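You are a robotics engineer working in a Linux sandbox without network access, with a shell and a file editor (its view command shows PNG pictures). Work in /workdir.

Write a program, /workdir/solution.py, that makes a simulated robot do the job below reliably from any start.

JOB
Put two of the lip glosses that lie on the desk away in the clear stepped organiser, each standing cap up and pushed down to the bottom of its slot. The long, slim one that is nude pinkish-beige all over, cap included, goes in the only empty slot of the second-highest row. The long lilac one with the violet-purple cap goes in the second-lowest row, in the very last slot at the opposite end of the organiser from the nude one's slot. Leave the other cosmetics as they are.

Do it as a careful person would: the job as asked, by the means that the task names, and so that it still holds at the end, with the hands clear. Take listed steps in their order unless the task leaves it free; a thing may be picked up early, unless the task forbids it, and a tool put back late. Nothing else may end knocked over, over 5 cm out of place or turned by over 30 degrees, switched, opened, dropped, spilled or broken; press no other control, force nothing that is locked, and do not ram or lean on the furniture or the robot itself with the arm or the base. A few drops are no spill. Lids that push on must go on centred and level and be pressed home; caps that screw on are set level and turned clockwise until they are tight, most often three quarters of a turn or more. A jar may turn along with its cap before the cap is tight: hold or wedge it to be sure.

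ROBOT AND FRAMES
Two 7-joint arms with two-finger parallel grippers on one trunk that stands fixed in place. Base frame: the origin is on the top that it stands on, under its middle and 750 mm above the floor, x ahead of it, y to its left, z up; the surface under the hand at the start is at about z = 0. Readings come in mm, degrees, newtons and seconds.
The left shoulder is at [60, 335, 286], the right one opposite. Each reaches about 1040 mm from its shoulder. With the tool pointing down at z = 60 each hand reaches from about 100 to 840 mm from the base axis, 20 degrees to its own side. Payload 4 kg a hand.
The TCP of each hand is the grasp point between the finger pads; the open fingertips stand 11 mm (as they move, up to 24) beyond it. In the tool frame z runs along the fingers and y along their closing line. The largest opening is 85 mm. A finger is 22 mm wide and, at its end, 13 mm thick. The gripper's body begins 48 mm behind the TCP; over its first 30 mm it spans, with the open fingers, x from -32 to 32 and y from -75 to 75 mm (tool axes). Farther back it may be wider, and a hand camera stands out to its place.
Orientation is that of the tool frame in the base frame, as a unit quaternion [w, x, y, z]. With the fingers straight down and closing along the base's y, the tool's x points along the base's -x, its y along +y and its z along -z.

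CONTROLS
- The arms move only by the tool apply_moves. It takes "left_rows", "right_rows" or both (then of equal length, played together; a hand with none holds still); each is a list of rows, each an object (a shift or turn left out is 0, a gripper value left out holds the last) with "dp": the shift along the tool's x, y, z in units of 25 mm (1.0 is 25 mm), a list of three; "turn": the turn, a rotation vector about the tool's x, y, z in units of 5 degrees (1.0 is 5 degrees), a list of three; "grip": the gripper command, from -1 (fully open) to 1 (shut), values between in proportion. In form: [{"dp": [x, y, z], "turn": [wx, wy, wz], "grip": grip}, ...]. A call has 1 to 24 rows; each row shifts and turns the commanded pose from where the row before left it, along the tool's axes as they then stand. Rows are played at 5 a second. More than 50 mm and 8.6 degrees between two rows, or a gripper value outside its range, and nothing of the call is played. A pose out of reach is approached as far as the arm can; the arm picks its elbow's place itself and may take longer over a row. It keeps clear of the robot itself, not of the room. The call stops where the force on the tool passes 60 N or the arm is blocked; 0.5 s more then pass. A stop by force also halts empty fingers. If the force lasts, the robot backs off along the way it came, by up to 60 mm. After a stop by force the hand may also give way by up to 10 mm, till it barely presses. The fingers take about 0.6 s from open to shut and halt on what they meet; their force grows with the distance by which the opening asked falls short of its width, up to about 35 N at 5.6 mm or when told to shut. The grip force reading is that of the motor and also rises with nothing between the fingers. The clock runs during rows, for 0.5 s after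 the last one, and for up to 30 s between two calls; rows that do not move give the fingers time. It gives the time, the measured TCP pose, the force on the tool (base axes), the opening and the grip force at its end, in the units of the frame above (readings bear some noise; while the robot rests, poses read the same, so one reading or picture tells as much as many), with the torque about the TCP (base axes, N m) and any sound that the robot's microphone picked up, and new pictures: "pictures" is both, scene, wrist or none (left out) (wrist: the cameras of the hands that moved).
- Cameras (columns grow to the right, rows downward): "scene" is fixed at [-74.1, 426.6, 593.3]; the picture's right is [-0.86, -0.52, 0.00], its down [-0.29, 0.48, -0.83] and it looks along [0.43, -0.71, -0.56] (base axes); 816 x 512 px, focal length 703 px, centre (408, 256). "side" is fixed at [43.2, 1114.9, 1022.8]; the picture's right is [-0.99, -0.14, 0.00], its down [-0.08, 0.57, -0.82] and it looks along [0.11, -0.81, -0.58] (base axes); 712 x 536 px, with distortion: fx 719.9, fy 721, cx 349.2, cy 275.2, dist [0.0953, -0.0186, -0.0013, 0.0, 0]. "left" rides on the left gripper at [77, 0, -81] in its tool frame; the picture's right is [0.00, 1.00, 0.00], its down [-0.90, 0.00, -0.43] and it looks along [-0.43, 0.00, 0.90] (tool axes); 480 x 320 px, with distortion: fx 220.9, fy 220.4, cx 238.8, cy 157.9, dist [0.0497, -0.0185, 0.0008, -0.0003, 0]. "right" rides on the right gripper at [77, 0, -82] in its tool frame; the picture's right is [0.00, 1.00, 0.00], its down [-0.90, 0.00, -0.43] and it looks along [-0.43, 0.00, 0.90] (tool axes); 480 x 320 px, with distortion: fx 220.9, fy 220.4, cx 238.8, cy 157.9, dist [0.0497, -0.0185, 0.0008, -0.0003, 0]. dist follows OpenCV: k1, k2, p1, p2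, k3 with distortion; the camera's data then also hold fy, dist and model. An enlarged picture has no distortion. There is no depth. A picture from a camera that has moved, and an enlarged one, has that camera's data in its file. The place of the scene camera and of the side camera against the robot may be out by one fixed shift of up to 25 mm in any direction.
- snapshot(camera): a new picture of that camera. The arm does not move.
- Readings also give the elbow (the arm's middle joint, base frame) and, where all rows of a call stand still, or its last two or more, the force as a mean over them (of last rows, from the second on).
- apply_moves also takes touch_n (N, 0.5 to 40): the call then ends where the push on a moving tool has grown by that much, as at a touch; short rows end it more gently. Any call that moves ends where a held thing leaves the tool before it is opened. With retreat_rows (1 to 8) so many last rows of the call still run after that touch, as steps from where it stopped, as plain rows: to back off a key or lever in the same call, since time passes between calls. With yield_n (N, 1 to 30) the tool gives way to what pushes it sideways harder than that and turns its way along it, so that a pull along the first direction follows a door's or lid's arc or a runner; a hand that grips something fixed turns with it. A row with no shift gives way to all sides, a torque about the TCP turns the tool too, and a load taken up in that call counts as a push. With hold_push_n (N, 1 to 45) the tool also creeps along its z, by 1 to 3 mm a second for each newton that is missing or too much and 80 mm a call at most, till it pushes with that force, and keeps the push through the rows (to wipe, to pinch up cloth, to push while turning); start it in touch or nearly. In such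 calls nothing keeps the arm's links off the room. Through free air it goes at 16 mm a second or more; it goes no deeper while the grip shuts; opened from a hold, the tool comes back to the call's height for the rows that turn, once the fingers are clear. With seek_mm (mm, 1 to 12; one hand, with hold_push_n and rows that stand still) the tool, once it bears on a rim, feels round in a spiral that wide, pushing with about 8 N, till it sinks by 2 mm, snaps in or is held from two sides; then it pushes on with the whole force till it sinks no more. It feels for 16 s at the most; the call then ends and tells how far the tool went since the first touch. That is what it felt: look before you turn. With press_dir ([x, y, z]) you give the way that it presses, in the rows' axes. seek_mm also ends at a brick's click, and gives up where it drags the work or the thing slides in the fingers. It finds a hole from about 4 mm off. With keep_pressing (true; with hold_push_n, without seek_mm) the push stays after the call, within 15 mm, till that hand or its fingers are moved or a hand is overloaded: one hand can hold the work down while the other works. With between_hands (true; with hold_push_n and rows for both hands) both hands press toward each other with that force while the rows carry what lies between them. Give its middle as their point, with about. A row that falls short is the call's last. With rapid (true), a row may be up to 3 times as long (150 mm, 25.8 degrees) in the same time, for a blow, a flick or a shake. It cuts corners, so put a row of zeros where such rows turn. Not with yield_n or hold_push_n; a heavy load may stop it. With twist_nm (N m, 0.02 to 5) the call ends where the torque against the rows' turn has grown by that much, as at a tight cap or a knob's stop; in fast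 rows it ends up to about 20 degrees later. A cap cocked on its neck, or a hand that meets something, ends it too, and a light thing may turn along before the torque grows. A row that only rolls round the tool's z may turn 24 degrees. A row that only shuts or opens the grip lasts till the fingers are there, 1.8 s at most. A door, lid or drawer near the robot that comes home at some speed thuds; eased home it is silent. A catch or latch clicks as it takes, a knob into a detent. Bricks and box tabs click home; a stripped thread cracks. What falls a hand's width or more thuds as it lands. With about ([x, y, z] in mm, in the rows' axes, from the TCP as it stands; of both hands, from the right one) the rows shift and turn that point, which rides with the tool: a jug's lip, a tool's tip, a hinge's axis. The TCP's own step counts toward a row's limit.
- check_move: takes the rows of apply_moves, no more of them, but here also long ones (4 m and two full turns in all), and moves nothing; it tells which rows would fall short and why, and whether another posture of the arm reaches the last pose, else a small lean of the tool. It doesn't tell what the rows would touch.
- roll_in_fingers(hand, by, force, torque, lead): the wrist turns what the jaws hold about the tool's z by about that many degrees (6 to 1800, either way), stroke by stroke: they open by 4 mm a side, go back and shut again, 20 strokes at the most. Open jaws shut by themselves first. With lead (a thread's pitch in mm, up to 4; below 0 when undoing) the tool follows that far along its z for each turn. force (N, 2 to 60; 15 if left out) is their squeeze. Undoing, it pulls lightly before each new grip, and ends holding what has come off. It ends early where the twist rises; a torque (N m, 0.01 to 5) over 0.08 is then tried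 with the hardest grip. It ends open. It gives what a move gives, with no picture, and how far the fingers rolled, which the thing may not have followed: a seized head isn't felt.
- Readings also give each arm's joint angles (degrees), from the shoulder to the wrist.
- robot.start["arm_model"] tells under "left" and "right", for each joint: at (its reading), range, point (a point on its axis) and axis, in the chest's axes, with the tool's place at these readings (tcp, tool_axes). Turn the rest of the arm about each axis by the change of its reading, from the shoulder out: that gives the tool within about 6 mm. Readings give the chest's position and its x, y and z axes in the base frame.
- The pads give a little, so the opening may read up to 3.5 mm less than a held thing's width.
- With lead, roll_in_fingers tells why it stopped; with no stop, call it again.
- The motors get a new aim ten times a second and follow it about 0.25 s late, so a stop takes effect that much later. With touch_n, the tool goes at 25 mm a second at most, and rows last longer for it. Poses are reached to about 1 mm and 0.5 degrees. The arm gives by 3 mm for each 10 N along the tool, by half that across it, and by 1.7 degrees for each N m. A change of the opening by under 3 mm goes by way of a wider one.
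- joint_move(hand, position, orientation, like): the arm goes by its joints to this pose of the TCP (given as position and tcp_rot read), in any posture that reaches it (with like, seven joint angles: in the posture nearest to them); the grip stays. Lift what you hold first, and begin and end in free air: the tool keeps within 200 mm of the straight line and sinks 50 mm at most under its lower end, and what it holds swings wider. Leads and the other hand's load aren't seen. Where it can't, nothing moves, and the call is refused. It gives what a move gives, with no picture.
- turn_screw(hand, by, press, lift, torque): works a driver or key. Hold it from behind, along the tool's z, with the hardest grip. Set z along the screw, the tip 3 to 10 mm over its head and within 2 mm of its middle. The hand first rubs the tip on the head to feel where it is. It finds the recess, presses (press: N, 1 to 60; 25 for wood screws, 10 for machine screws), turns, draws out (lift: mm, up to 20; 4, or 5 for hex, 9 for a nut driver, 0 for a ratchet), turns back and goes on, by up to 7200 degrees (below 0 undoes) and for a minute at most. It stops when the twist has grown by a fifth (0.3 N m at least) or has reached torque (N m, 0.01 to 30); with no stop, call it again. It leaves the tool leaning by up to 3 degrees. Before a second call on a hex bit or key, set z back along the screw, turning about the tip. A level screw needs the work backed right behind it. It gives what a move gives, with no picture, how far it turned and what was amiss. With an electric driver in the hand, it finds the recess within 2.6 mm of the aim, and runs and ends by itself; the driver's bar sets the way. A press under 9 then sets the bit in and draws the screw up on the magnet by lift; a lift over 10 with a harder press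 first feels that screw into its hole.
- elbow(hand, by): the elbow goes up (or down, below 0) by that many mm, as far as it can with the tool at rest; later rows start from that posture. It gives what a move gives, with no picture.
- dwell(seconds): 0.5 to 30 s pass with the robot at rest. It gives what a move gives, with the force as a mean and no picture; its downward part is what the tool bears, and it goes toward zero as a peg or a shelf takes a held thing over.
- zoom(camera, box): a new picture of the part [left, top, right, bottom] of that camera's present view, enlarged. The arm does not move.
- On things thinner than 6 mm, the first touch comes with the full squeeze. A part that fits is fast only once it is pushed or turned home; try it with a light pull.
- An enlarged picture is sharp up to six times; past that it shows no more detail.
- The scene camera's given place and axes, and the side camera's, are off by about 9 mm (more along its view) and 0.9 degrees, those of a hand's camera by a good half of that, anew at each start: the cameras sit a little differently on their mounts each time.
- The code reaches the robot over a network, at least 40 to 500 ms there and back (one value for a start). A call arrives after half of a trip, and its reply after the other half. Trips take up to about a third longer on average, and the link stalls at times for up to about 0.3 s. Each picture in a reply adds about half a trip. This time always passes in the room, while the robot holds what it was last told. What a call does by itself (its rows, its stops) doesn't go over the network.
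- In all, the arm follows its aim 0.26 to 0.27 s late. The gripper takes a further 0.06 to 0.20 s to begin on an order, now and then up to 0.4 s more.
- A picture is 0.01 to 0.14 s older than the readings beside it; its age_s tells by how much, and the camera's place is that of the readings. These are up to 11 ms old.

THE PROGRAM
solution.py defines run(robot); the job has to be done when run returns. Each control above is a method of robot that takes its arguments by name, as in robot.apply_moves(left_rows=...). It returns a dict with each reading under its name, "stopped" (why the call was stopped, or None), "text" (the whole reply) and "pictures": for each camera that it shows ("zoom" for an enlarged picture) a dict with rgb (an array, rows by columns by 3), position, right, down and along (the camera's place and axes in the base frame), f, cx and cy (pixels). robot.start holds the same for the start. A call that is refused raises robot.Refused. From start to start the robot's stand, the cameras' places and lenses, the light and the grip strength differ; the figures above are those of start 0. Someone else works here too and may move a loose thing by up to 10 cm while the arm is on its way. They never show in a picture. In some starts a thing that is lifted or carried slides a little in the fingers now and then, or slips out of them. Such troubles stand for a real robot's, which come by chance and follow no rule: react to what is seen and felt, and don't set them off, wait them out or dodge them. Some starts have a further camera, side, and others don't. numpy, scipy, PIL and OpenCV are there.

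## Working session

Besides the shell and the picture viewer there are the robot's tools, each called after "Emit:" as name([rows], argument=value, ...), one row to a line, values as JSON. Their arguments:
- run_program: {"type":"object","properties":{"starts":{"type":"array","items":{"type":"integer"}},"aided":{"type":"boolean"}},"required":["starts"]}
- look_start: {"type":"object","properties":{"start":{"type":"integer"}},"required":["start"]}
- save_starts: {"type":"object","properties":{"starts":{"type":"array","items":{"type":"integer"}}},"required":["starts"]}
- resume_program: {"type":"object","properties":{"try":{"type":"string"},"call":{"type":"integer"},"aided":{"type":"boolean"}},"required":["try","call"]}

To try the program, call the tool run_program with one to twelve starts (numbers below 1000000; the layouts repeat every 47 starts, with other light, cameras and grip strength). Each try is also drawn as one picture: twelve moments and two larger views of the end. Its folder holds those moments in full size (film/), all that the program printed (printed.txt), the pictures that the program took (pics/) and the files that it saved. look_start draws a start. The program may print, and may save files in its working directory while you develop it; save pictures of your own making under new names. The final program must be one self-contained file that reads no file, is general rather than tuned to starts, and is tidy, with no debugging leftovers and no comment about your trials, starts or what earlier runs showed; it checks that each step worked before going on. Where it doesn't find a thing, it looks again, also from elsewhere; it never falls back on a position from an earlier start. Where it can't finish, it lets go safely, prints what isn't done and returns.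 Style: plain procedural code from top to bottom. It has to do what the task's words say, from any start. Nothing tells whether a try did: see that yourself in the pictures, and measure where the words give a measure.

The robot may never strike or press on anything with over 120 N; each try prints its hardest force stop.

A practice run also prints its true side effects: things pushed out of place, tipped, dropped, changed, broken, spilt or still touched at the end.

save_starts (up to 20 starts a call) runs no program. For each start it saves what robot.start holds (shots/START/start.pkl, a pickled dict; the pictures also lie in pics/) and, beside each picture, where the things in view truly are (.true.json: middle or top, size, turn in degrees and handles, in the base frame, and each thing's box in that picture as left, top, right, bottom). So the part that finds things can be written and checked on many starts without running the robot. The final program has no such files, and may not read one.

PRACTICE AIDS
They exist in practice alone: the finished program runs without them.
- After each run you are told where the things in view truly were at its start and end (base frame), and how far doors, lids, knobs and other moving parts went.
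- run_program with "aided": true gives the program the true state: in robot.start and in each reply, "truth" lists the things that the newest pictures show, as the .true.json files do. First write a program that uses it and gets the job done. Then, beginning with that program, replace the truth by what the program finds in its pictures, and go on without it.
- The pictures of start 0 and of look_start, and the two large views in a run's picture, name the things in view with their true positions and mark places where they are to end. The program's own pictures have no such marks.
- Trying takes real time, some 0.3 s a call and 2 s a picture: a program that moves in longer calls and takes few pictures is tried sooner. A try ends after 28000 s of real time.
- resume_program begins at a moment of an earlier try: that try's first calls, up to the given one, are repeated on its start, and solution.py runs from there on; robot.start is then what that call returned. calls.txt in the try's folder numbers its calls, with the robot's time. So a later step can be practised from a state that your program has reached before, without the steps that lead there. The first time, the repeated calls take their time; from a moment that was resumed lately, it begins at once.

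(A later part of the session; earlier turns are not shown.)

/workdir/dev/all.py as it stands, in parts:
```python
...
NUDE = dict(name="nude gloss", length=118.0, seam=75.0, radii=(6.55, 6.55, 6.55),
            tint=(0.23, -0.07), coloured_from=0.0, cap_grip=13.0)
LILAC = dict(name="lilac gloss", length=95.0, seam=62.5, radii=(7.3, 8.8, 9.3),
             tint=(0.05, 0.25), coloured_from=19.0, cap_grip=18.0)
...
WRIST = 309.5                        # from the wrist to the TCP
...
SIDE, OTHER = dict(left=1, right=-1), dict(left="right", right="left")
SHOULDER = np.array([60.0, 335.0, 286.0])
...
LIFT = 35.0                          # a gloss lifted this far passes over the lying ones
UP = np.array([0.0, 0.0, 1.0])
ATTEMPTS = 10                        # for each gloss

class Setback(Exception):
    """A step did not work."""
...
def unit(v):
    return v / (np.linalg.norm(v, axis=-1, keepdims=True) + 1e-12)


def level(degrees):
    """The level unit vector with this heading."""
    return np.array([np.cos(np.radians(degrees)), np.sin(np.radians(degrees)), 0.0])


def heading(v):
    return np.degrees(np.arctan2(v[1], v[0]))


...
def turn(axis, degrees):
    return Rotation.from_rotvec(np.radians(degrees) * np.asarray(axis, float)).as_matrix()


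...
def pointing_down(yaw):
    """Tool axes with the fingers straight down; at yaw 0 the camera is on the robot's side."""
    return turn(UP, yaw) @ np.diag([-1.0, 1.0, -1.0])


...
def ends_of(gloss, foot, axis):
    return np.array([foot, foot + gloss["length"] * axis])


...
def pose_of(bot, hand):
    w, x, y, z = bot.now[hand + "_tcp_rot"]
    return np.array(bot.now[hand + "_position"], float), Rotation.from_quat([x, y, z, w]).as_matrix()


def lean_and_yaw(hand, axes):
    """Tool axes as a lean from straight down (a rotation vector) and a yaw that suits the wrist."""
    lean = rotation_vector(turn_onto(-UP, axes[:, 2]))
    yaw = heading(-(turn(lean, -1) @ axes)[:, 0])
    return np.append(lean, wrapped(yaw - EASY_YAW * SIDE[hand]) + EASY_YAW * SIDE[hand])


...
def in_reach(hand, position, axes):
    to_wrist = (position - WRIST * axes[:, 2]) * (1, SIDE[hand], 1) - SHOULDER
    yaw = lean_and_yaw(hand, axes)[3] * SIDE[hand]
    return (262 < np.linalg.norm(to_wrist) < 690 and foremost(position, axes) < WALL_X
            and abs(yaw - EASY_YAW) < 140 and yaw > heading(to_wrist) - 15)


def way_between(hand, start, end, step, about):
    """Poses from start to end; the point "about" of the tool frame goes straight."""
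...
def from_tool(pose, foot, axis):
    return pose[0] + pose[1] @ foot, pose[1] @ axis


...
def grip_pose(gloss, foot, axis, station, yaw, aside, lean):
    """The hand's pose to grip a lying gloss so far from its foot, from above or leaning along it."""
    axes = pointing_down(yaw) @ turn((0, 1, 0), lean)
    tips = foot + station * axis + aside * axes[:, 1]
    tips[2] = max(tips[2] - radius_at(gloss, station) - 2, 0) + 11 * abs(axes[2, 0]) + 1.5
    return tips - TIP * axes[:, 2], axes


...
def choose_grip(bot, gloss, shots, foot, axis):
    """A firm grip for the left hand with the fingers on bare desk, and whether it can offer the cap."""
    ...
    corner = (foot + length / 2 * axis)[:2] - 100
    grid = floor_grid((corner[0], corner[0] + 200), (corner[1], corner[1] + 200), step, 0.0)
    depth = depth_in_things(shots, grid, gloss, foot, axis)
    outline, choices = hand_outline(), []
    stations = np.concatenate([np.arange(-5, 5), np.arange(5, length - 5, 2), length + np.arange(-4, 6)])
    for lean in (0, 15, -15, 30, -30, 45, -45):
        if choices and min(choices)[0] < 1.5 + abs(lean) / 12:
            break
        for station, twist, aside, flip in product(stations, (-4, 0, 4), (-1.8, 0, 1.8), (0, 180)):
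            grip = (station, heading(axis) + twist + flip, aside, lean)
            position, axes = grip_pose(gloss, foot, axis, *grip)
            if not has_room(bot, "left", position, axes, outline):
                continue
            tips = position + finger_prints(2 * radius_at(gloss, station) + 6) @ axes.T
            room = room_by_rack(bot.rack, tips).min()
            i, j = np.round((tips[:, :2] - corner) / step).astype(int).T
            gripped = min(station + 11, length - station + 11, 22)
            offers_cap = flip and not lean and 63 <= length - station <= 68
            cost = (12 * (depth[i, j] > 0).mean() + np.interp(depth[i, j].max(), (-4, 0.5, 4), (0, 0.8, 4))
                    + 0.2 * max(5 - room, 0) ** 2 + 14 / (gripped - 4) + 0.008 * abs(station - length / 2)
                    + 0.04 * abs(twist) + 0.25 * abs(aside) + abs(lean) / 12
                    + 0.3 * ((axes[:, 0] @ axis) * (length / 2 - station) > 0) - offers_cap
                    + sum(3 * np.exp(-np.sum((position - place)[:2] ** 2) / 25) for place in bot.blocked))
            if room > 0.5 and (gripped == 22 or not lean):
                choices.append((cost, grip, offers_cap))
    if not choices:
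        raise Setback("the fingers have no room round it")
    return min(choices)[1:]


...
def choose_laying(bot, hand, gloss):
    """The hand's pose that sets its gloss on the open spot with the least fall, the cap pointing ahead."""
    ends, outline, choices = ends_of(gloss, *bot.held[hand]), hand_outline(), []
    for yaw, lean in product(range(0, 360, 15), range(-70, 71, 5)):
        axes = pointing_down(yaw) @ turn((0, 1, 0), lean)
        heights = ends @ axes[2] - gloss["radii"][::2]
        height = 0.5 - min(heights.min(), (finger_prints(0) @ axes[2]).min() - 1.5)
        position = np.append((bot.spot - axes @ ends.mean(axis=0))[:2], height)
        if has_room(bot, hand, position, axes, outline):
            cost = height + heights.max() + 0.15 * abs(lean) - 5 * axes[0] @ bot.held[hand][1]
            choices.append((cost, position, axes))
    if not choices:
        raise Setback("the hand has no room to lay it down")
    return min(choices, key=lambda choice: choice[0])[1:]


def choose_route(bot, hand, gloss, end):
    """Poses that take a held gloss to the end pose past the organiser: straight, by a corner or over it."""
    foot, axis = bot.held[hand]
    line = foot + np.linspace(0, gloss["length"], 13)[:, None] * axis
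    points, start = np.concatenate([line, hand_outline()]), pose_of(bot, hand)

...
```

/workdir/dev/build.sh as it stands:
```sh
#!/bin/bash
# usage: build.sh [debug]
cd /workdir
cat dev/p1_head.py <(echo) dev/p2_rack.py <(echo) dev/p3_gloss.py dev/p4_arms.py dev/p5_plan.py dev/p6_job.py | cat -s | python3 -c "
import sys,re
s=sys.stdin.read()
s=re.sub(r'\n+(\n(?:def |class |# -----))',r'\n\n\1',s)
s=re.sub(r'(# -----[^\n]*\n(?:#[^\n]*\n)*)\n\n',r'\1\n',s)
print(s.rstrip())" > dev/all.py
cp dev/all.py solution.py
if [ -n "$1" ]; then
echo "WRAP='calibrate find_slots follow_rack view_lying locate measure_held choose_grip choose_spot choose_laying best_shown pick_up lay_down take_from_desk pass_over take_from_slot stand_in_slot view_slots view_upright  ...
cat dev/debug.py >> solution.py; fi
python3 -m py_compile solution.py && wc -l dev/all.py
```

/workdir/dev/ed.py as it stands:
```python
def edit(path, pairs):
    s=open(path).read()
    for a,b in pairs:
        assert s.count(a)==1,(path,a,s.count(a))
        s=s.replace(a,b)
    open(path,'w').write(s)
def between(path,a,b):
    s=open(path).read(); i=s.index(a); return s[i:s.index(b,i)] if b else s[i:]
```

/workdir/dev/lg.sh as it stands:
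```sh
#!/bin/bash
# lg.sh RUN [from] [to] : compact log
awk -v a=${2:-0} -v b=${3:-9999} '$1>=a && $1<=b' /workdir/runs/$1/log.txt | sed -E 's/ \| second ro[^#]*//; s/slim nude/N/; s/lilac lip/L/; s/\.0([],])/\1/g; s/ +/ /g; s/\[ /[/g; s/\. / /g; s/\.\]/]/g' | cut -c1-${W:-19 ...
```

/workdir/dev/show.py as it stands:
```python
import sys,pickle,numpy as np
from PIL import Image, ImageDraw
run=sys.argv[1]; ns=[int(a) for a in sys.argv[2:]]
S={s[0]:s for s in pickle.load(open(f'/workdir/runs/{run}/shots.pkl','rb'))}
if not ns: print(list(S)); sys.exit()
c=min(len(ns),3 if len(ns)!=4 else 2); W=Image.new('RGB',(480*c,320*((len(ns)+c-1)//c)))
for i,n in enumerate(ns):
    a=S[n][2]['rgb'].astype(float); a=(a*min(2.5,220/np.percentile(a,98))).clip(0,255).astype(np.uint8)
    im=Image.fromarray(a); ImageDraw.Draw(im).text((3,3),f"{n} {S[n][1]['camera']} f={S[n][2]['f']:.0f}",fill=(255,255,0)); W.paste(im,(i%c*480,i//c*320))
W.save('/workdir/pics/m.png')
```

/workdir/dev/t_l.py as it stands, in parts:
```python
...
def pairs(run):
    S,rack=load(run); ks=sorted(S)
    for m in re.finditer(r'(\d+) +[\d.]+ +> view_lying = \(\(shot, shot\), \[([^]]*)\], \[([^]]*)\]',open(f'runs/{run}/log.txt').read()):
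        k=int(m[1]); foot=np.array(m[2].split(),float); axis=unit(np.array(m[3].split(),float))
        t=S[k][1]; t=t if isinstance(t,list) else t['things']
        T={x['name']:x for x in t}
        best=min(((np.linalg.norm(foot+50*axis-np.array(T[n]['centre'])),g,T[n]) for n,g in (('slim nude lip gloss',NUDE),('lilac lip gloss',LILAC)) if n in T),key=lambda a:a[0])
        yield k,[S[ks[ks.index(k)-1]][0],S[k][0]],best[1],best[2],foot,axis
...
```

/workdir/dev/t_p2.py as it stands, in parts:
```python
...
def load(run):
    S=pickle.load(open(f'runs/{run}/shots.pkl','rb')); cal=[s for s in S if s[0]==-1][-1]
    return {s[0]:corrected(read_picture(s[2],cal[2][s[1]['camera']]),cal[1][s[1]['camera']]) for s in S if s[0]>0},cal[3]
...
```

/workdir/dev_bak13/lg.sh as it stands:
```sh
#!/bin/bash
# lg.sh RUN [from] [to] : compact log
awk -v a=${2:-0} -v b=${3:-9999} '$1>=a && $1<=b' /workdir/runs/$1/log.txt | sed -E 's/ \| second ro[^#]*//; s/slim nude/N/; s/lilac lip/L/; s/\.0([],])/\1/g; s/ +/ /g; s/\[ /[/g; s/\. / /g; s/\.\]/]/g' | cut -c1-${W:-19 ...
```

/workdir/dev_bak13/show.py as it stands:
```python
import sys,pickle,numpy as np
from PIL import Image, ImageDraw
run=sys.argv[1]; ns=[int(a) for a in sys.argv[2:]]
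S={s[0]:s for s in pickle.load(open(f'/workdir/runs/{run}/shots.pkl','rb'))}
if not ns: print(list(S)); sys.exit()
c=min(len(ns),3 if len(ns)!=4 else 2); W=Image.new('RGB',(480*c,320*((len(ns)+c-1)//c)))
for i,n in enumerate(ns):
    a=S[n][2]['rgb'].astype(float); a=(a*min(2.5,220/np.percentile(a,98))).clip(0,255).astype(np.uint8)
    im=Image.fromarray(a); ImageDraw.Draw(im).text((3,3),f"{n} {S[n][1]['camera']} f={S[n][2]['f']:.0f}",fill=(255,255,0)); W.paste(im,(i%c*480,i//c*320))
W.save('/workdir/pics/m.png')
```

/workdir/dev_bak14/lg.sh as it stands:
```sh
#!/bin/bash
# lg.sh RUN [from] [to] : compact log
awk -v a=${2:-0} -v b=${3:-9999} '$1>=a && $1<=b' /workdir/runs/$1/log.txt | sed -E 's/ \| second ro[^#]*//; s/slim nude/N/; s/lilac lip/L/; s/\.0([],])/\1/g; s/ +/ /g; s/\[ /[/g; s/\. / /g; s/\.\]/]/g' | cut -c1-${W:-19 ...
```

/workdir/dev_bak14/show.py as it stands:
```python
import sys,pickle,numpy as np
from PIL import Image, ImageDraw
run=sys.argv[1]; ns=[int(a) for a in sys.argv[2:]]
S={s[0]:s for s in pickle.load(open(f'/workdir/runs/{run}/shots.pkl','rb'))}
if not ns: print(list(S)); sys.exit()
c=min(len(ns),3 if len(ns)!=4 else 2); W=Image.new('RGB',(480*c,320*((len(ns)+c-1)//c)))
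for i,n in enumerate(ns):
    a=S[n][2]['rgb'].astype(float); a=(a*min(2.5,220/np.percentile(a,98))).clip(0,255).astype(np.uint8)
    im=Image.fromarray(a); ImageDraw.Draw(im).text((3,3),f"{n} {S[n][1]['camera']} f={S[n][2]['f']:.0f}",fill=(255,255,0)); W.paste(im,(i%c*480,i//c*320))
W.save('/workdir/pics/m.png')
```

```bash
cd /workdir; W=210 dev/lg.sh 017_start36 238 275 | sed -E 's/N \[[^|]*\| //' | grep -v fit_gloss
```

```text
239 462.7  l 9 [362 280.5 48.6] w 22.5 F [-0.3 0.6 -0.1] q [-8 31 -23 131 31 22 -40] # L [368, 279, 8] y-90.0 t89## 
240 464.3  l 5 [364.3 278.8 38.7] w 22.5 F [0.6 -0.8 -0.1] q [-6 33 -20 131 32 20 -42] # L [368, 279, 8] y-90.0 t89## 
241 466.1  l 6 [364.2 278.8 25.9] w 22.5 F [0.1 0.5 0.7] q [-4 35 -18 132 34 18 -43] # L [368, 279, 8] y-90.0 t89## 
242 467.4  l 2 [364.2 278.8 25.8] w 16.2 F [-0.9 -0.3 0.4] q [-4 35 -18 132 34 18 -43] # L [368, 279, 8] y-90.0 t89## 
243 469.0  l 5 [362.4 279.6 59.2] w 16.2 F [0.1 0.5 0.4] q [-10 30 -25 131 30 25 -40] # L [367, 279, 41] y-90.0 t88## 
243 469.0 > pick_up = None [0.1s] (([-31.4 0 18.8], [1 -0 -0.027]))
243 469.0 > take_from_desk = None [5.0s]
244 473.8  l 21 [381.5 301 112.2] w 14.7 F [-0.2 -0.5 -0.8] q [-75 74 -82 119 38 51 68] # L [382, 263, 84] y168.0 t126## 
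245 477.4  r 15 [381.2 142.1 250.6] w 85.0 F [0 0 0.1] q [-2 40 -64 104 13 22 125] # L [382, 262, 84] y168.0 t126## 
246 478.8  r 1 [381.9 142.8 250.5] w 34.5 F [0.7 0.3 0.5] q [-2 40 -64 103 13 22 125] # L [382, 262, 84] y168.0 t126## 
247 480.4  r 5 [383.4 199.7 190.9] w 34.5 F [0.7 -0.7 -0.5] q [12 46 -53 100 17 15 121] # L [382, 263, 84] y168.0 t126## 
251 480.4 > best_shown = ([381.5 286.3 107.8], [0.01 -0.833 -0.553]) [0.0s]
251 480.4 > measure_held = None [0.4s] (([2 -0.9 11.3], [0.163 -0.009 0.987]))
251 480.4 ! pass_over SETBACK it has shifted too far in the fingers
252 482.9  r 6 [385.1 164.6 227.7] w 34.5 F [-0.2 -0.1 0 ] q [4 42 -58 102 12 19 126] # L [382, 262, 84] y168.0 t126## 
253 486.7  r 16 [386.4 -403.1 299.9] w 34.5 F [0.1 -0.4 0.6] q [-75 28 -90 101 28 80 159] # L [382, 262, 84] y168.0 t126## 
253 486.7 > choose_laying = ([341.9 238 47.1], arr) [0.1s]
254 491.8  l 24 [353.9 272.2 129.8] w 14.7 F [0.3 -1.1 -0.4] q [-50 35 -86 145 81 42 -72] # L [377, 266, 88] y-135.0 t151## left hand out of reach, approached as far as the arm can
255 492.6  l 11 [354.5 271 130.2] w 14.7 F [-0.2 0.2 -1.1] q [-49 34 -86 145 81 42 -73] # L [377, 265, 88] y-135.0 t151## left hand out of reach, approached as far as the arm can: 
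255 492.6 ! lay_down SETBACK the left hand fell short of its aim
255 492.6 > choose_laying = ([341.9 238 47.1], arr) [0.2s]
256 493.7  l 19 [355 268.2 130.4] w 14.7 F [0.7 0.1 -0.2] q [-44 35 -86 145 82 47 -82] # L [379, 265, 89] y-130.0 t150## left hand out of reach, approached as far as the arm can: r
256 493.7 ! lay_down SETBACK the left hand fell short of its aim
256 493.7 > choose_laying = ([341.9 238 47.1], arr) [0.1s]
257 494.9  l 18 [354.2 264.6 130.5] w 14.7 F [0.5 0.2 -0.6] q [-38 36 -86 145 82 53 -91] # L [379, 264, 89] y-126.0 t149## left hand out of reach, approached as far as the arm can:
257 494.9 ! lay_down SETBACK the left hand fell short of its aim
257 494.9 > choose_laying = ([341.9 238 47.1], arr) [0.1s]
258 496.4  l 17 [352 256.7 128.6] w 14.7 F [-0.7 0.4 -0.8] q [-18 44 -86 145 81 73 -118] # L [379, 264, 90] y-113.0 t144## left hand out of reach, approached as far as the arm can:
258 496.4 ! lay_down SETBACK the left hand fell short of its aim
258 496.4 > choose_laying = ([341.9 238 47.1], arr) [0.1s]
259 500.3  l 14 [342.1 237.4 101.9] w 14.7 F [-0.1 0.7 -0.4] q [84 48 16 136 60 48 -176] # L [374, 269, 83] y-54.0 t114## 
260 503.9  l 15 [343.1 238.4 47.1] w 14.7 F [-0.1 -0.2 0.9] q [94 62 30 133 52 32 -171] # L [375, 271, 29] y-53.0 t111## 
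261 504.9  l 1 [343.1 238.5 47.2] w 31.2 F [-0.2 0 0 ] q [94 62 30 134 52 32 -171] # L [375, 271, 8] y-43.0 t89## 
261 504.9 > lay_down = None [0.2s]
262 506.7  l 6 [311.3 207.5 72.2] w 31.2 F [0.2 -0.3 0.7] q [101 57 31 131 38 39 -158] # L [375, 271, 8] y-43.0 t89## 
263 508.3  l 5 [313.7 208.4 211.5] w 31.2 F [-0.4 0.1 0.7] q [106 32 38 130 40 60 -145] # L [375, 271, 8] y-43.0 t89## 
264 509.9  l 5 [313.7 209.4 298.8] w 31.2 F [-0.1 0.9 0.4] q [110 18 40 124 43 77 -137] # L [375, 271, 8] y-43.0 t89## 
265 510.9  l 2 [314.4 208.8 299.9] w 31.2 F [-0.1 -0.3 1.3] q [109 18 40 124 43 78 -137] # L [375, 271, 8] y-43.0 t89## 
266 514.5  l 15 [312.1 206.2 299 ] w 31.2 F [0.1 0 -0.1] q [93 16 18 124 45 83 2] # L [375, 271, 8] y-43.0 t89## 
268 522.8 JOINT_MOVE [-57 -28 -115 122 36 67 21]
269 527.8  l 22 [390 399.7 300.2] w 31.2 F [0.5 0.7 -0.1] q [-64 52 -113 101 48 101 131] # L [375, 271, 8] y-43.0 t89## 
270 530.5  r 11 [374.1 -11.5 211.6] w 34.5 F [-0.3 -0.1 0.8] q [7 42 -61 87 29 76 109] # L [375, 271, 8] y-43.0 t89## 
271 530.5 > follow_rack = True [0.0s] rack [387.9 -14.9 0.9]
272 531.9  r 1 [373.8 -11.1 211 ] w 85.2 F [0.9 -0.7 0.4] q [7 42 -61 87 29 76 109] # L [375, 271, 8] y-43.0 t89## 
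273 534.2  r 9 [304.2 -55.5 213.2] w 85.2 F [-0.1 -0.8 0.5] q [-6 18 -74 122 41 46 113] # L [375, 271, 8] y-43.0 t89## 
275 537.1  r 11 [303.5 22.5 210.2] w 85.2 F [-0.3 0.6 -0.4] q [36 30 -47 100 42 70 58] # L [375, 271, 8] y-43.0 t89## 
```

```bash
cd /workdir; for r in "017_start36 105 115" "017_start36 139 142" "017_start36 165 168" "017_start36 192 195" "017_start36 217 222" "017_start34 106 114" "017_start34 131 141"; do W=260 dev/lg.sh $r | sed -E 's/N \[[^|]*\| //; s/q \[[^]]*\]//' | grep -v "fit_gloss\|take_from\|view_ly\|locate\|choose_spot" | cut -c1-170; echo; done; python3 dev/show.py 017_start36 138 191; cat dev/t_p2.py | head -30
```

```text
105 195.8 > choose_grip = ((23.00, 84.74, -1.80, 0), 0) [0.6s]
106 201.5  l 19 [265.5 32.1 211.1] w 85.1 F [-0.5 -1.2 -0.5]  # L [266, 45, 8] y-6.0 t89## 
107 202.9  l 1 [265.6 32.1 211 ] w 22.1 F [0.2 1.5 0.2]  # L [266, 45, 8] y-6.0 t89## 
108 209.3  l 7 [267 31.5 67.8] w 22.1 F [0.1 -0.1 -0.4]  # L [266, 45, 8] y-6.0 t89## 
109 210.3  l 2 [267.3 31.8 70.7] w 22.1 F [-0.5 0.3 -0.6]  # L [266, 45, 8] y-6.0 t89## 
111 212.8  l 9 [267.9 32.7 51.5] w 22.1 F [0.6 -1 -0.5]  # L [266, 45, 8] y-6.0 t89## 
112 214.6  l 6 [267 31.8 37.6] w 22.1 F [-0.9 0.8 0.1]  # L [266, 45, 8] y-6.0 t89## 
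113 216.4  l 6 [268.3 32.3 25.5] w 22.1 F [0.7 0.3 0.8]  # L [267, 45, 8] y-4.0 t89## 
114 217.8  l 2 [268 32.4 25.7] w 16.1 F [-0.4 0.1 0.1]  # L [269, 45, 8] y-6.0 t89## 
115 219.4  l 5 [269 31.7 60.3] w 0.0 F [0.2 -0.2 0.1]  # L [271, 42, 8] y-6.0 t89## 
115 219.4 ! pick_up SETBACK it slipped out of the fingers

140 265.3  l 8 [270.3 39.2 49 ] w 22.7 F [-0.6 -0.8 0.2]  # L [271, 42, 8] y-6.0 t89## 
141 266.9  l 5 [272.2 39.9 37.8] w 22.7 F [-0.1 -0.8 -0.8]  # L [271, 42, 8] y-6.0 t89## 
142 267.9  l 6 [272.3 39.7 36.7] w 22.7 F [-0.2 -0.2 1.3]  # L [271, 42, 8] y-6.0 t89## stopped in row 2 (left hand): the force on the tool changed by as much as was aske
142 267.9 ! pick_up SETBACK a finger came down on something

166 317.1  l 9 [269.9 34.4 48.5] w 22.3 F [-0.1 0.6 0.5]  # L [271, 42, 8] y-6.0 t89## 
167 318.7  l 5 [271.3 33.5 38.3] w 22.3 F [-0.1 -0.2 0.7]  # L [271, 42, 8] y-6.0 t89## 
168 319.8  l 6 [271.4 33.2 35.6] w 22.3 F [0.2 0.5 0.7]  # L [271, 42, 8] y-6.0 t89## stopped in row 3 (left hand): the force on the tool changed by as much as was asked;
168 319.8 ! pick_up SETBACK a finger came down on something

193 373.7  l 9 [271.7 43.8 48.8] w 22.1 F [0.3 0.4 -0.2]  # L [271, 42, 8] y-6.0 t89## 
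194 375.3  l 5 [272.3 46.2 37.4] w 22.1 F [-0.8 -0.1 0.3]  # L [271, 42, 8] y-6.0 t89## 
195 376.4  l 5 [272 46.2 35.9] w 22.1 F [0.6 -1.1 0.7]  # L [271, 42, 8] y-6.0 t89## stopped in row 3 (left hand): the force on the tool changed by as much as was asked; 
195 376.4 ! pick_up SETBACK a finger came down on something

217 419.9  l 2 [271.8 51.8 69.8] w 23.0 F [-0.4 -0.1 -0.1]  # L [271, 42, 8] y-6.0 t89## 
219 422.3  l 8 [270.9 51.8 49.3] w 23.0 F [0.2 -0.5 1 ]  # L [271, 42, 8] y-6.0 t89## 
220 423.9  l 5 [271.4 51.1 36.3] w 23.0 F [-0.6 0.2 -0.4]  # L [271, 42, 8] y-6.0 t89## 
221 425.4  l 5 [270.7 52.4 24.4] w 23.0 F [0.6 0.6 0.1]  # L [271, 42, 8] y-5.0 t89## 
222 426.6  l 2 [270.6 52.4 25.7] w 17.0 F [-0.6 -0.5 0.7]  # L [270, 42, 8] y-3.0 t89## 

106 216.6 > choose_grip = ((13.00, 84.77, -1.80, 0), 0) [0.6s]
107 222.7  l 19 [266.2 22.3 210.1] w 84.9 F [0.6 0.1 0.1]  # L [266, 45, 8] y-6.0 t89## 
108 224.2  l 1 [266.3 22.4 210 ] w 21.6 F [-0.1 -0.5 0.6]  # L [266, 45, 8] y-6.0 t89## 
109 230.8  l 7 [266.3 22.7 72.1] w 21.6 F [0.1 -0.6 -0.2]  # L [266, 45, 8] y-6.0 t89## 
110 232.0  l 2 [265.9 21.4 69.9] w 21.6 F [-0.1 -0.3 1.1]  # L [266, 45, 8] y-6.0 t89## 
112 234.9  l 8 [266.1 20.6 49.7] w 21.6 F [-0.2 0.2 0.4]  # L [266, 45, 8] y-6.0 t89## 
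113 236.8  l 6 [265.1 20.5 37 ] w 21.6 F [-0.5 -0.8 -0.7]  # L [266, 45, 8] y-6.0 t89## 
114 238.1  l 5 [265.4 20.4 36.5] w 21.6 F [0.2 0.7 1.1]  # L [266, 45, 8] y-6.0 t89## stopped in row 2 (left hand): the force on the tool changed by as much as was asked;
114 238.1 ! pick_up SETBACK a finger came down on something

131 268.1 > choose_grip = ((25.00, 80.84, -1.80, 0), 0) [1.3s]
132 274.7  l 18 [266.7 33 212.2] w 85.0 F [0 0.8 0 ]  # L [266, 45, 8] y-6.0 t89## 
133 276.2  l 1 [266.8 33.1 212.2] w 21.5 F [-0.7 0.5 0.1]  # L [266, 45, 8] y-6.0 t89## 
134 282.8  l 7 [265.1 33.3 69.5] w 21.5 F [-0.5 1.2 0.4]  # L [266, 45, 8] y-6.0 t89## 
135 284.0  l 2 [267.2 32.7 71 ] w 21.5 F [-0.3 -0.4 -0.9]  # L [266, 45, 8] y-6.0 t89## 
136 285.1  l 2 [267 33.9 70.7] w 21.5 F [1.4 -0.2 -0.4]  # L [266, 45, 8] y-6.0 t89## 
138 288.1  l 9 [267.5 33.7 48.5] w 21.5 F [0.2 0.8 0 ]  # L [266, 45, 8] y-6.0 t89## 
139 289.8  l 5 [267.7 34.3 37.4] w 21.5 F [0.6 -0.5 0.2]  # L [266, 45, 8] y-6.0 t89## 
140 291.5  l 5 [266.2 33.2 25.2] w 21.5 F [-0.2 -0.3 0.4]  # L [267, 45, 8] y-5.0 t89## 
141 292.9  l 2 [266.3 33.1 25.3] w 15.9 F [0.7 -0.3 0.3]  # L [268, 46, 8] y-10.0 t89## 

import pickle,time,sys
exec(open('dev/all.py').read())
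from PIL import Image
def load(run):
    S=pickle.load(open(f'runs/{run}/shots.pkl','rb')); cal=[s for s in S if s[0]==-1][-1]
    return {s[0]:corrected(read_picture(s[2],cal[2][s[1]['camera']]),cal[1][s[1]['camera']]) for s in S if s[0]>0},cal[3]
if __name__=='__main__':
    import re
    runs=sys.argv[1:]; W=Image.new('RGB',(min(1500,500*len(runs)),250*((len(runs)+2)//3)))
    for n,run in enumerate(runs):
        S,rack=load(run); bot=SimpleNamespace(rack=rack,blocked=[]); done=set(); out=run
        for m in re.finditer(r'(\d+) +[\d.]+ +> locate = \(shot, \(shot, shot\), \[([^]]*)\], \[([^]]*)\]',open(f'runs/{run}/log.txt').read()):
            k=int(m[1]); foot=np.array(m[2].split(),float); axis=unit(np.array(m[3].split(),float)); q=int(foot[2]>7); g=(NUDE,LILAC)[q]
            if q in done: continue
            done.add(q); ks=sorted(S); sh=[S[ks[ks.index(k)-1]],S[k]]
            c=lying_candidates(sh[1],g,(foot[0]-120,foot[0]+140),(foot[1]-120,foot[1]+140))[0]; foot,axis=fit_lying(sh,g,*c)
            gr,oc=choose_grip(bot,g,sh,foot,axis); ch=(gr[3],*gr); out+=f' | {ch[0]} {ch[1]} {wrapped(ch[2]-heading(axis)):.1f} {ch[3]} {oc}'
            mid=foot+axis*g['length']/2
            G=floor_grid((mid[0]-100,mid[0]+100),(mid[1]-100,mid[1]+100),.5,0)
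            c=raised(sh,G); l=np.nan_to_num(np.exp(sample(sh[0]['light'],project(sh[0],G+8*UP)))); l*=130/np.median(l[l>0])
            im=np.dstack([l+c*150,l,l]).clip(0,255)
            p,a=grip_pose(g,foot,axis,*gr); T=p+finger_prints(2*radius_at(g,ch[1])+6)@a.T
            ij=np.round((T[:,:2]-G[0,0,:2])/.5).astype(int); im[ij[:,0],ij[:,1]]=(0,255,0)
            i,j=((20,80),(80,110))[q]; W.paste(Image.fromarray(im.astype(np.uint8)[i:i+250,j:j+250]),(n%3*500+q*250,n//3*250))
        print(out)
    W.save('pics/m.png')Traceback (most recent call last):
  File "/workdir/dev/show.py", line 8, in <module>
    a=S[n][2]['rgb'].astype(float); a=(a*min(2.5,220/np.percentile(a,98))).clip(0,255).astype(np.uint8)
      ~^^^
KeyError: 138
```

```bash
cd /workdir; python3 dev/show.py 017_start36 110 139 218; python3 - <<'EOF'
import pickle
S=pickle.load(open('/workdir/runs/017_start36/shots.pkl','rb'))
for s in S:
    if s[0] in (110,139,218):
        t=s[4]; t=t if isinstance(t,list) else t['things']
        print(s[0],[(x['name'],x['centre'],x['yaw'],x.get('size')) for x in t if 'centre' in x and abs(x['centre'][0]-270)<50 and abs(x['centre'][1]-40)<90 and 'wand' not in x['name']])
EOF
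```

```text
110 [('lilac lip gloss', [266.0, 45.0, 8.0], -6.0, [17.0, 17.0, 72.0]), ('red and white lipstick cap', [233.0, 33.0, 10.0], 174.0, [20.0, 20.0, 42.0]), ('coral lip gloss', [301.0, 32.0, 7.0], 4.0, [14.0, 14.0, 69.0]), ('black lipstick cap', [255.0, -14.0, 10.0], -14.0, [19.0, 19.0, 41.0]), ('red and white lipstick', [237.0, 69.0, 10.0], 174.0, [20.0, 20.0, 30.0]), ('rose lip gloss', [293.0, -25.0, 7.0], -169.0, [13.0, 13.0, 70.0]), ('frosted pink lip gloss', [279.0, -42.0, 9.0], -171.0, [18.0, 18.0, 55.0]), ('black lipstick', [247.0, -48.0, 10.0], -14.0, [19.0, 19.0, 28.0])]
139 [('lilac lip gloss', [271.0, 42.0, 8.0], -6.0, [17.0, 17.0, 72.0]), ('coral lip gloss', [301.0, 32.0, 7.0], 4.0, [14.0, 14.0, 69.0]), ('red and white lipstick cap', [233.0, 33.0, 10.0], 174.0, [20.0, 20.0, 42.0]), ('red and white lipstick', [237.0, 69.0, 10.0], 174.0, [20.0, 20.0, 30.0]), ('black lipstick cap', [255.0, -14.0, 10.0], -14.0, [19.0, 19.0, 41.0]), ('rose lip gloss', [293.0, -25.0, 7.0], -169.0, [13.0, 13.0, 70.0]), ('frosted pink lip gloss', [279.0, -42.0, 9.0], -171.0, [18.0, 18.0, 55.0]), ('black lipstick', [247.0, -48.0, 10.0], -14.0, [19.0, 19.0, 28.0])]
218 [('lilac lip gloss', [271.0, 42.0, 8.0], -6.0, [17.0, 17.0, 72.0]), ('red and white lipstick', [237.0, 69.0, 10.0], 174.0, [20.0, 20.0, 30.0]), ('coral lip gloss', [302.0, 32.0, 7.0], 4.0, [14.0, 14.0, 69.0]), ('red and white lipstick cap', [233.0, 33.0, 10.0], 174.0, [20.0, 20.0, 42.0]), ('black lipstick cap', [255.0, -14.0, 10.0], -14.0, [19.0, 19.0, 41.0]), ('rose lip gloss', [293.0, -25.0, 7.0], -169.0, [13.0, 13.0, 70.0]), ('frosted pink lip gloss', [279.0, -42.0, 9.0], -171.0, [18.0, 18.0, 55.0]), ('black lipstick', [247.0, -48.0, 10.0], -14.0, [19.0, 19.0, 28.0])]
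```

View /workdir/pics/m.png

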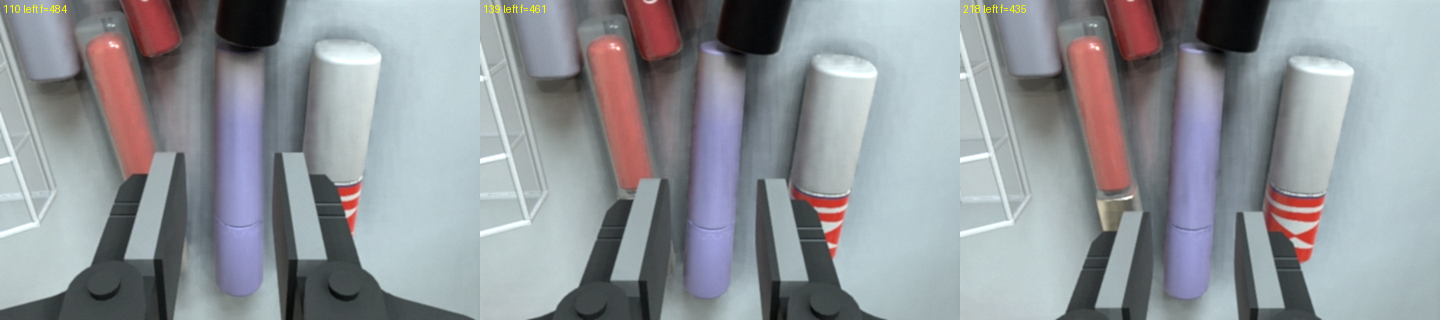

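```bash
cd /workdir; python3 - <<'EOF'
exec(open('dev/ed.py').read())
edit('dev/p1_head.py',[("ATTEMPTS = 10 ","ATTEMPTS = 16 ")])
edit('dev/p5_plan.py',[
("product(stations, (-4, 0, 4), (-1.8, 0, 1.8), (0, 180))","product(stations, (-4, 0, 4), (-3.2, -1.8, 0, 1.8, 3.2), (0, 180))"),
("""            cost = (12 * (depth""","""            off_blocked = [(position - place) @ axes[:, :2] / (14.0, 1.8) for place in bot.blocked]
            cost = (12 * (depth"""),
("0.25 * abs(aside) + abs(lean) / 12","0.14 * aside ** 2 + abs(lean) / 12"),
("sum(3 * np.exp(-np.sum((position - place)[:2] ** 2) / 25) for place in bot.blocked))","sum(3 * np.exp(-offset @ offset) for offset in off_blocked))"),
("""        raise Setback("the hand has no room to lay it down")
    return min(choices, key=lambda choice: choice[0])[1:]
""","""        raise Setback("the hand has no room to lay it down")

    def with_its_way(choice):
        cost, position, axes = choice
        way = way_between(hand, pose_of(bot, hand), (position + LIFT * UP, axes), 40.0, ends.mean(axis=0))
        return cost + 10 * sum(not in_reach(hand, *pose) for pose in way)

    return min(sorted(choices, key=lambda choice: choice[0])[:60], key=with_its_way)[1:]
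"""),
])
EOF
dev/build.sh debug
cat > dev/t_lay.py <<'EOF'
exec(open('dev/all.py').read())
import time
np.set_printoptions(precision=2,suppress=True)
def mk(hand,p,axes,held,spot,rack):
    x,y,z,w=Rotation.from_matrix(axes).as_quat()
    return SimpleNamespace(now={hand+'_position':p,hand+'_tcp_rot':[w,x,y,z]},held={hand:held},spot=np.array(spot,float),rack=np.array(rack,float))
offer=turn(level(0),-45)@pointing_down(90)
cases=[('left',LILAC,[381.5,301,112.2],offer,([2,-0.9,11.3],[0.163,-0.009,0.987])),
('left',LILAC,[381.5,301,112.2],offer,([-60,0,70],[0.66,0,-0.75])),
('left',LILAC,[381.5,301,112.2],offer,([-20,0,0],[0.77,0,0.64])),
('left',LILAC,[266,32,60],pointing_down(85),([23,0,17],[-1,0,0])),
('left',NUDE,[320,70,60],pointing_down(2),([-2,0,17],[-1,0,0])),
('left',NUDE,[328,176,165],pointing_down(0),([0,0,129],[0,0,-1])),
('right',LILAC,[374,50,142],pointing_down(0),([0,0,101],[0,0,-1])),
('right',NUDE,[402,-79,182],pointing_down(0),([0,0,129],[0,0,-1]))]
for hand,g,p,a,h in cases:
    bot=mk(hand,p,a,(np.array(h[0],float),unit(np.array(h[1],float))),[380,280,0],[388,-14,0.8]); t=time.time()
    P,A=choose_laying(bot,hand,g); f,ax=from_tool((P,A),*bot.held[hand])
    way=way_between(hand,pose_of(bot,hand),(P+LIFT*UP,A),40.,ends_of(g,*bot.held[hand]).mean(0))
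    d=[np.linalg.norm((q-WRIST*B[:,2])*(1,SIDE[hand],1)-SHOULDER) for q,B in way]
    print(hand,g['name'][:4],P,lean_and_yaw(hand,A),'cap heading',round(heading(ax)),'z',ends_of(g,f,ax)[:,2],'out',sum(not in_reach(hand,*w) for w in way),'d',round(min(d)),round(max(d)),round(time.time()-t,1))
EOF
python3 dev/t_lay.py
cat > dev/t_b.py <<'EOF'
import sys; sys.path.insert(0,'dev')
from t_l import *
for run,kk in (('017_start36',133),('017_start34',106),('017_start36',105)):
  for k,sh,g,T,foot,axis in pairs(run):
    if k!=kk: continue
    bot=SimpleNamespace(rack=load(run)[1],blocked=[])
    for n in range(5):
        gr,oc=choose_grip(bot,g,sh,foot,axis); p,a=grip_pose(g,foot,axis,*gr); print(run,k,np.round(gr,1),oc,p); bot.blocked.append(p)
EOF
python3 dev/t_b.py
```

```text
1247 dev/all.py
left lila [351.23 327.18  47.18] [-51.96 -30.     0.   120.  ] cap heading -59 z [43.26  9.8 ] out 0 d 278 374 0.3
left lila [409.67 250.33  38.42] [ 21.21  21.21   0.   135.  ] cap heading -45 z [ 7.8  38.18] out 0 d 374 502 0.3
left lila [363.91 252.13  27.46] [ 34.64 -20.     0.   240.  ] cap heading 60 z [14.6  15.04] out 0 d 271 374 0.3
left lila [355.5 280.   26.8] [0. 0. 0. 0.] cap heading 0 z [9.8 9.8] out 0 d 306 376 0.2
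left nude [319. 280.  26.] [0. 0. 0. 0.] cap heading 0 z [9. 9.] out 0 d 278 381 0.3
left nude [397.02 343.54  51.17] [-67.61  18.12   0.    75.  ] cap heading 75 z [ 7.05 47.41] out 0 d 351 512 0.4
right lila [367.45 233.16  50.48] [  62.79  -16.82    0.   -105.  ] cap heading -105 z [ 7.8  47.95] out 0 d 379 524 0.4
right nude [362.98 216.46  51.17] [  67.61  -18.12    0.   -105.  ] cap heading -105 z [ 7.05 47.41] out 0 d 341 474 0.4
017_start36 133 [ 27.  260.   -1.8   0. ] True [268.96  33.66  25.5 ]
017_start36 133 [35. 88.  0.  0.] 0 [271.58  41.3   25.5 ]
017_start36 133 [41.  80.   1.8  0. ] 0 [270.43  47.58  25.5 ]
017_start36 133 [23.  88.   3.2  0. ] 0 [267.12  29.48  25.5 ]
017_start36 133 [ 29.  260.    1.8   0. ] True [272.72  35.02  25.5 ]
017_start34 106 [13.  84.8 -1.8  0. ] 0 [265.88  21.68  25.5 ]
017_start34 106 [35.  84.8 -3.2  0. ] 0 [269.27  43.46  25.5 ]
017_start34 106 [89.  80.8  3.2  0. ] 0 [267.84  98.02  25.5 ]
017_start34 106 [ 9.  84.8  0.   0. ] 0 [263.72  17.86  25.5 ]
017_start34 106 [47.  80.8 -1.8  0. ] 0 [268.95  55.41  25.5 ]
017_start36 105 [21.  84.7 -1.8  0. ] 0 [267.02  29.84  25.5 ]
017_start36 105 [33.  88.7 -3.2  0. ] 0 [269.53  41.88  25.5 ]
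017_start36 105 [89.  80.7  3.2  0. ] 0 [268.33  98.22  25.5 ]
017_start36 105 [11.  84.7  0.   0. ] 0 [264.31  20.05  25.5 ]
017_start36 105 [43.  80.7 -1.8  0. ] 0 [269.03  51.62  25.5 ]
```

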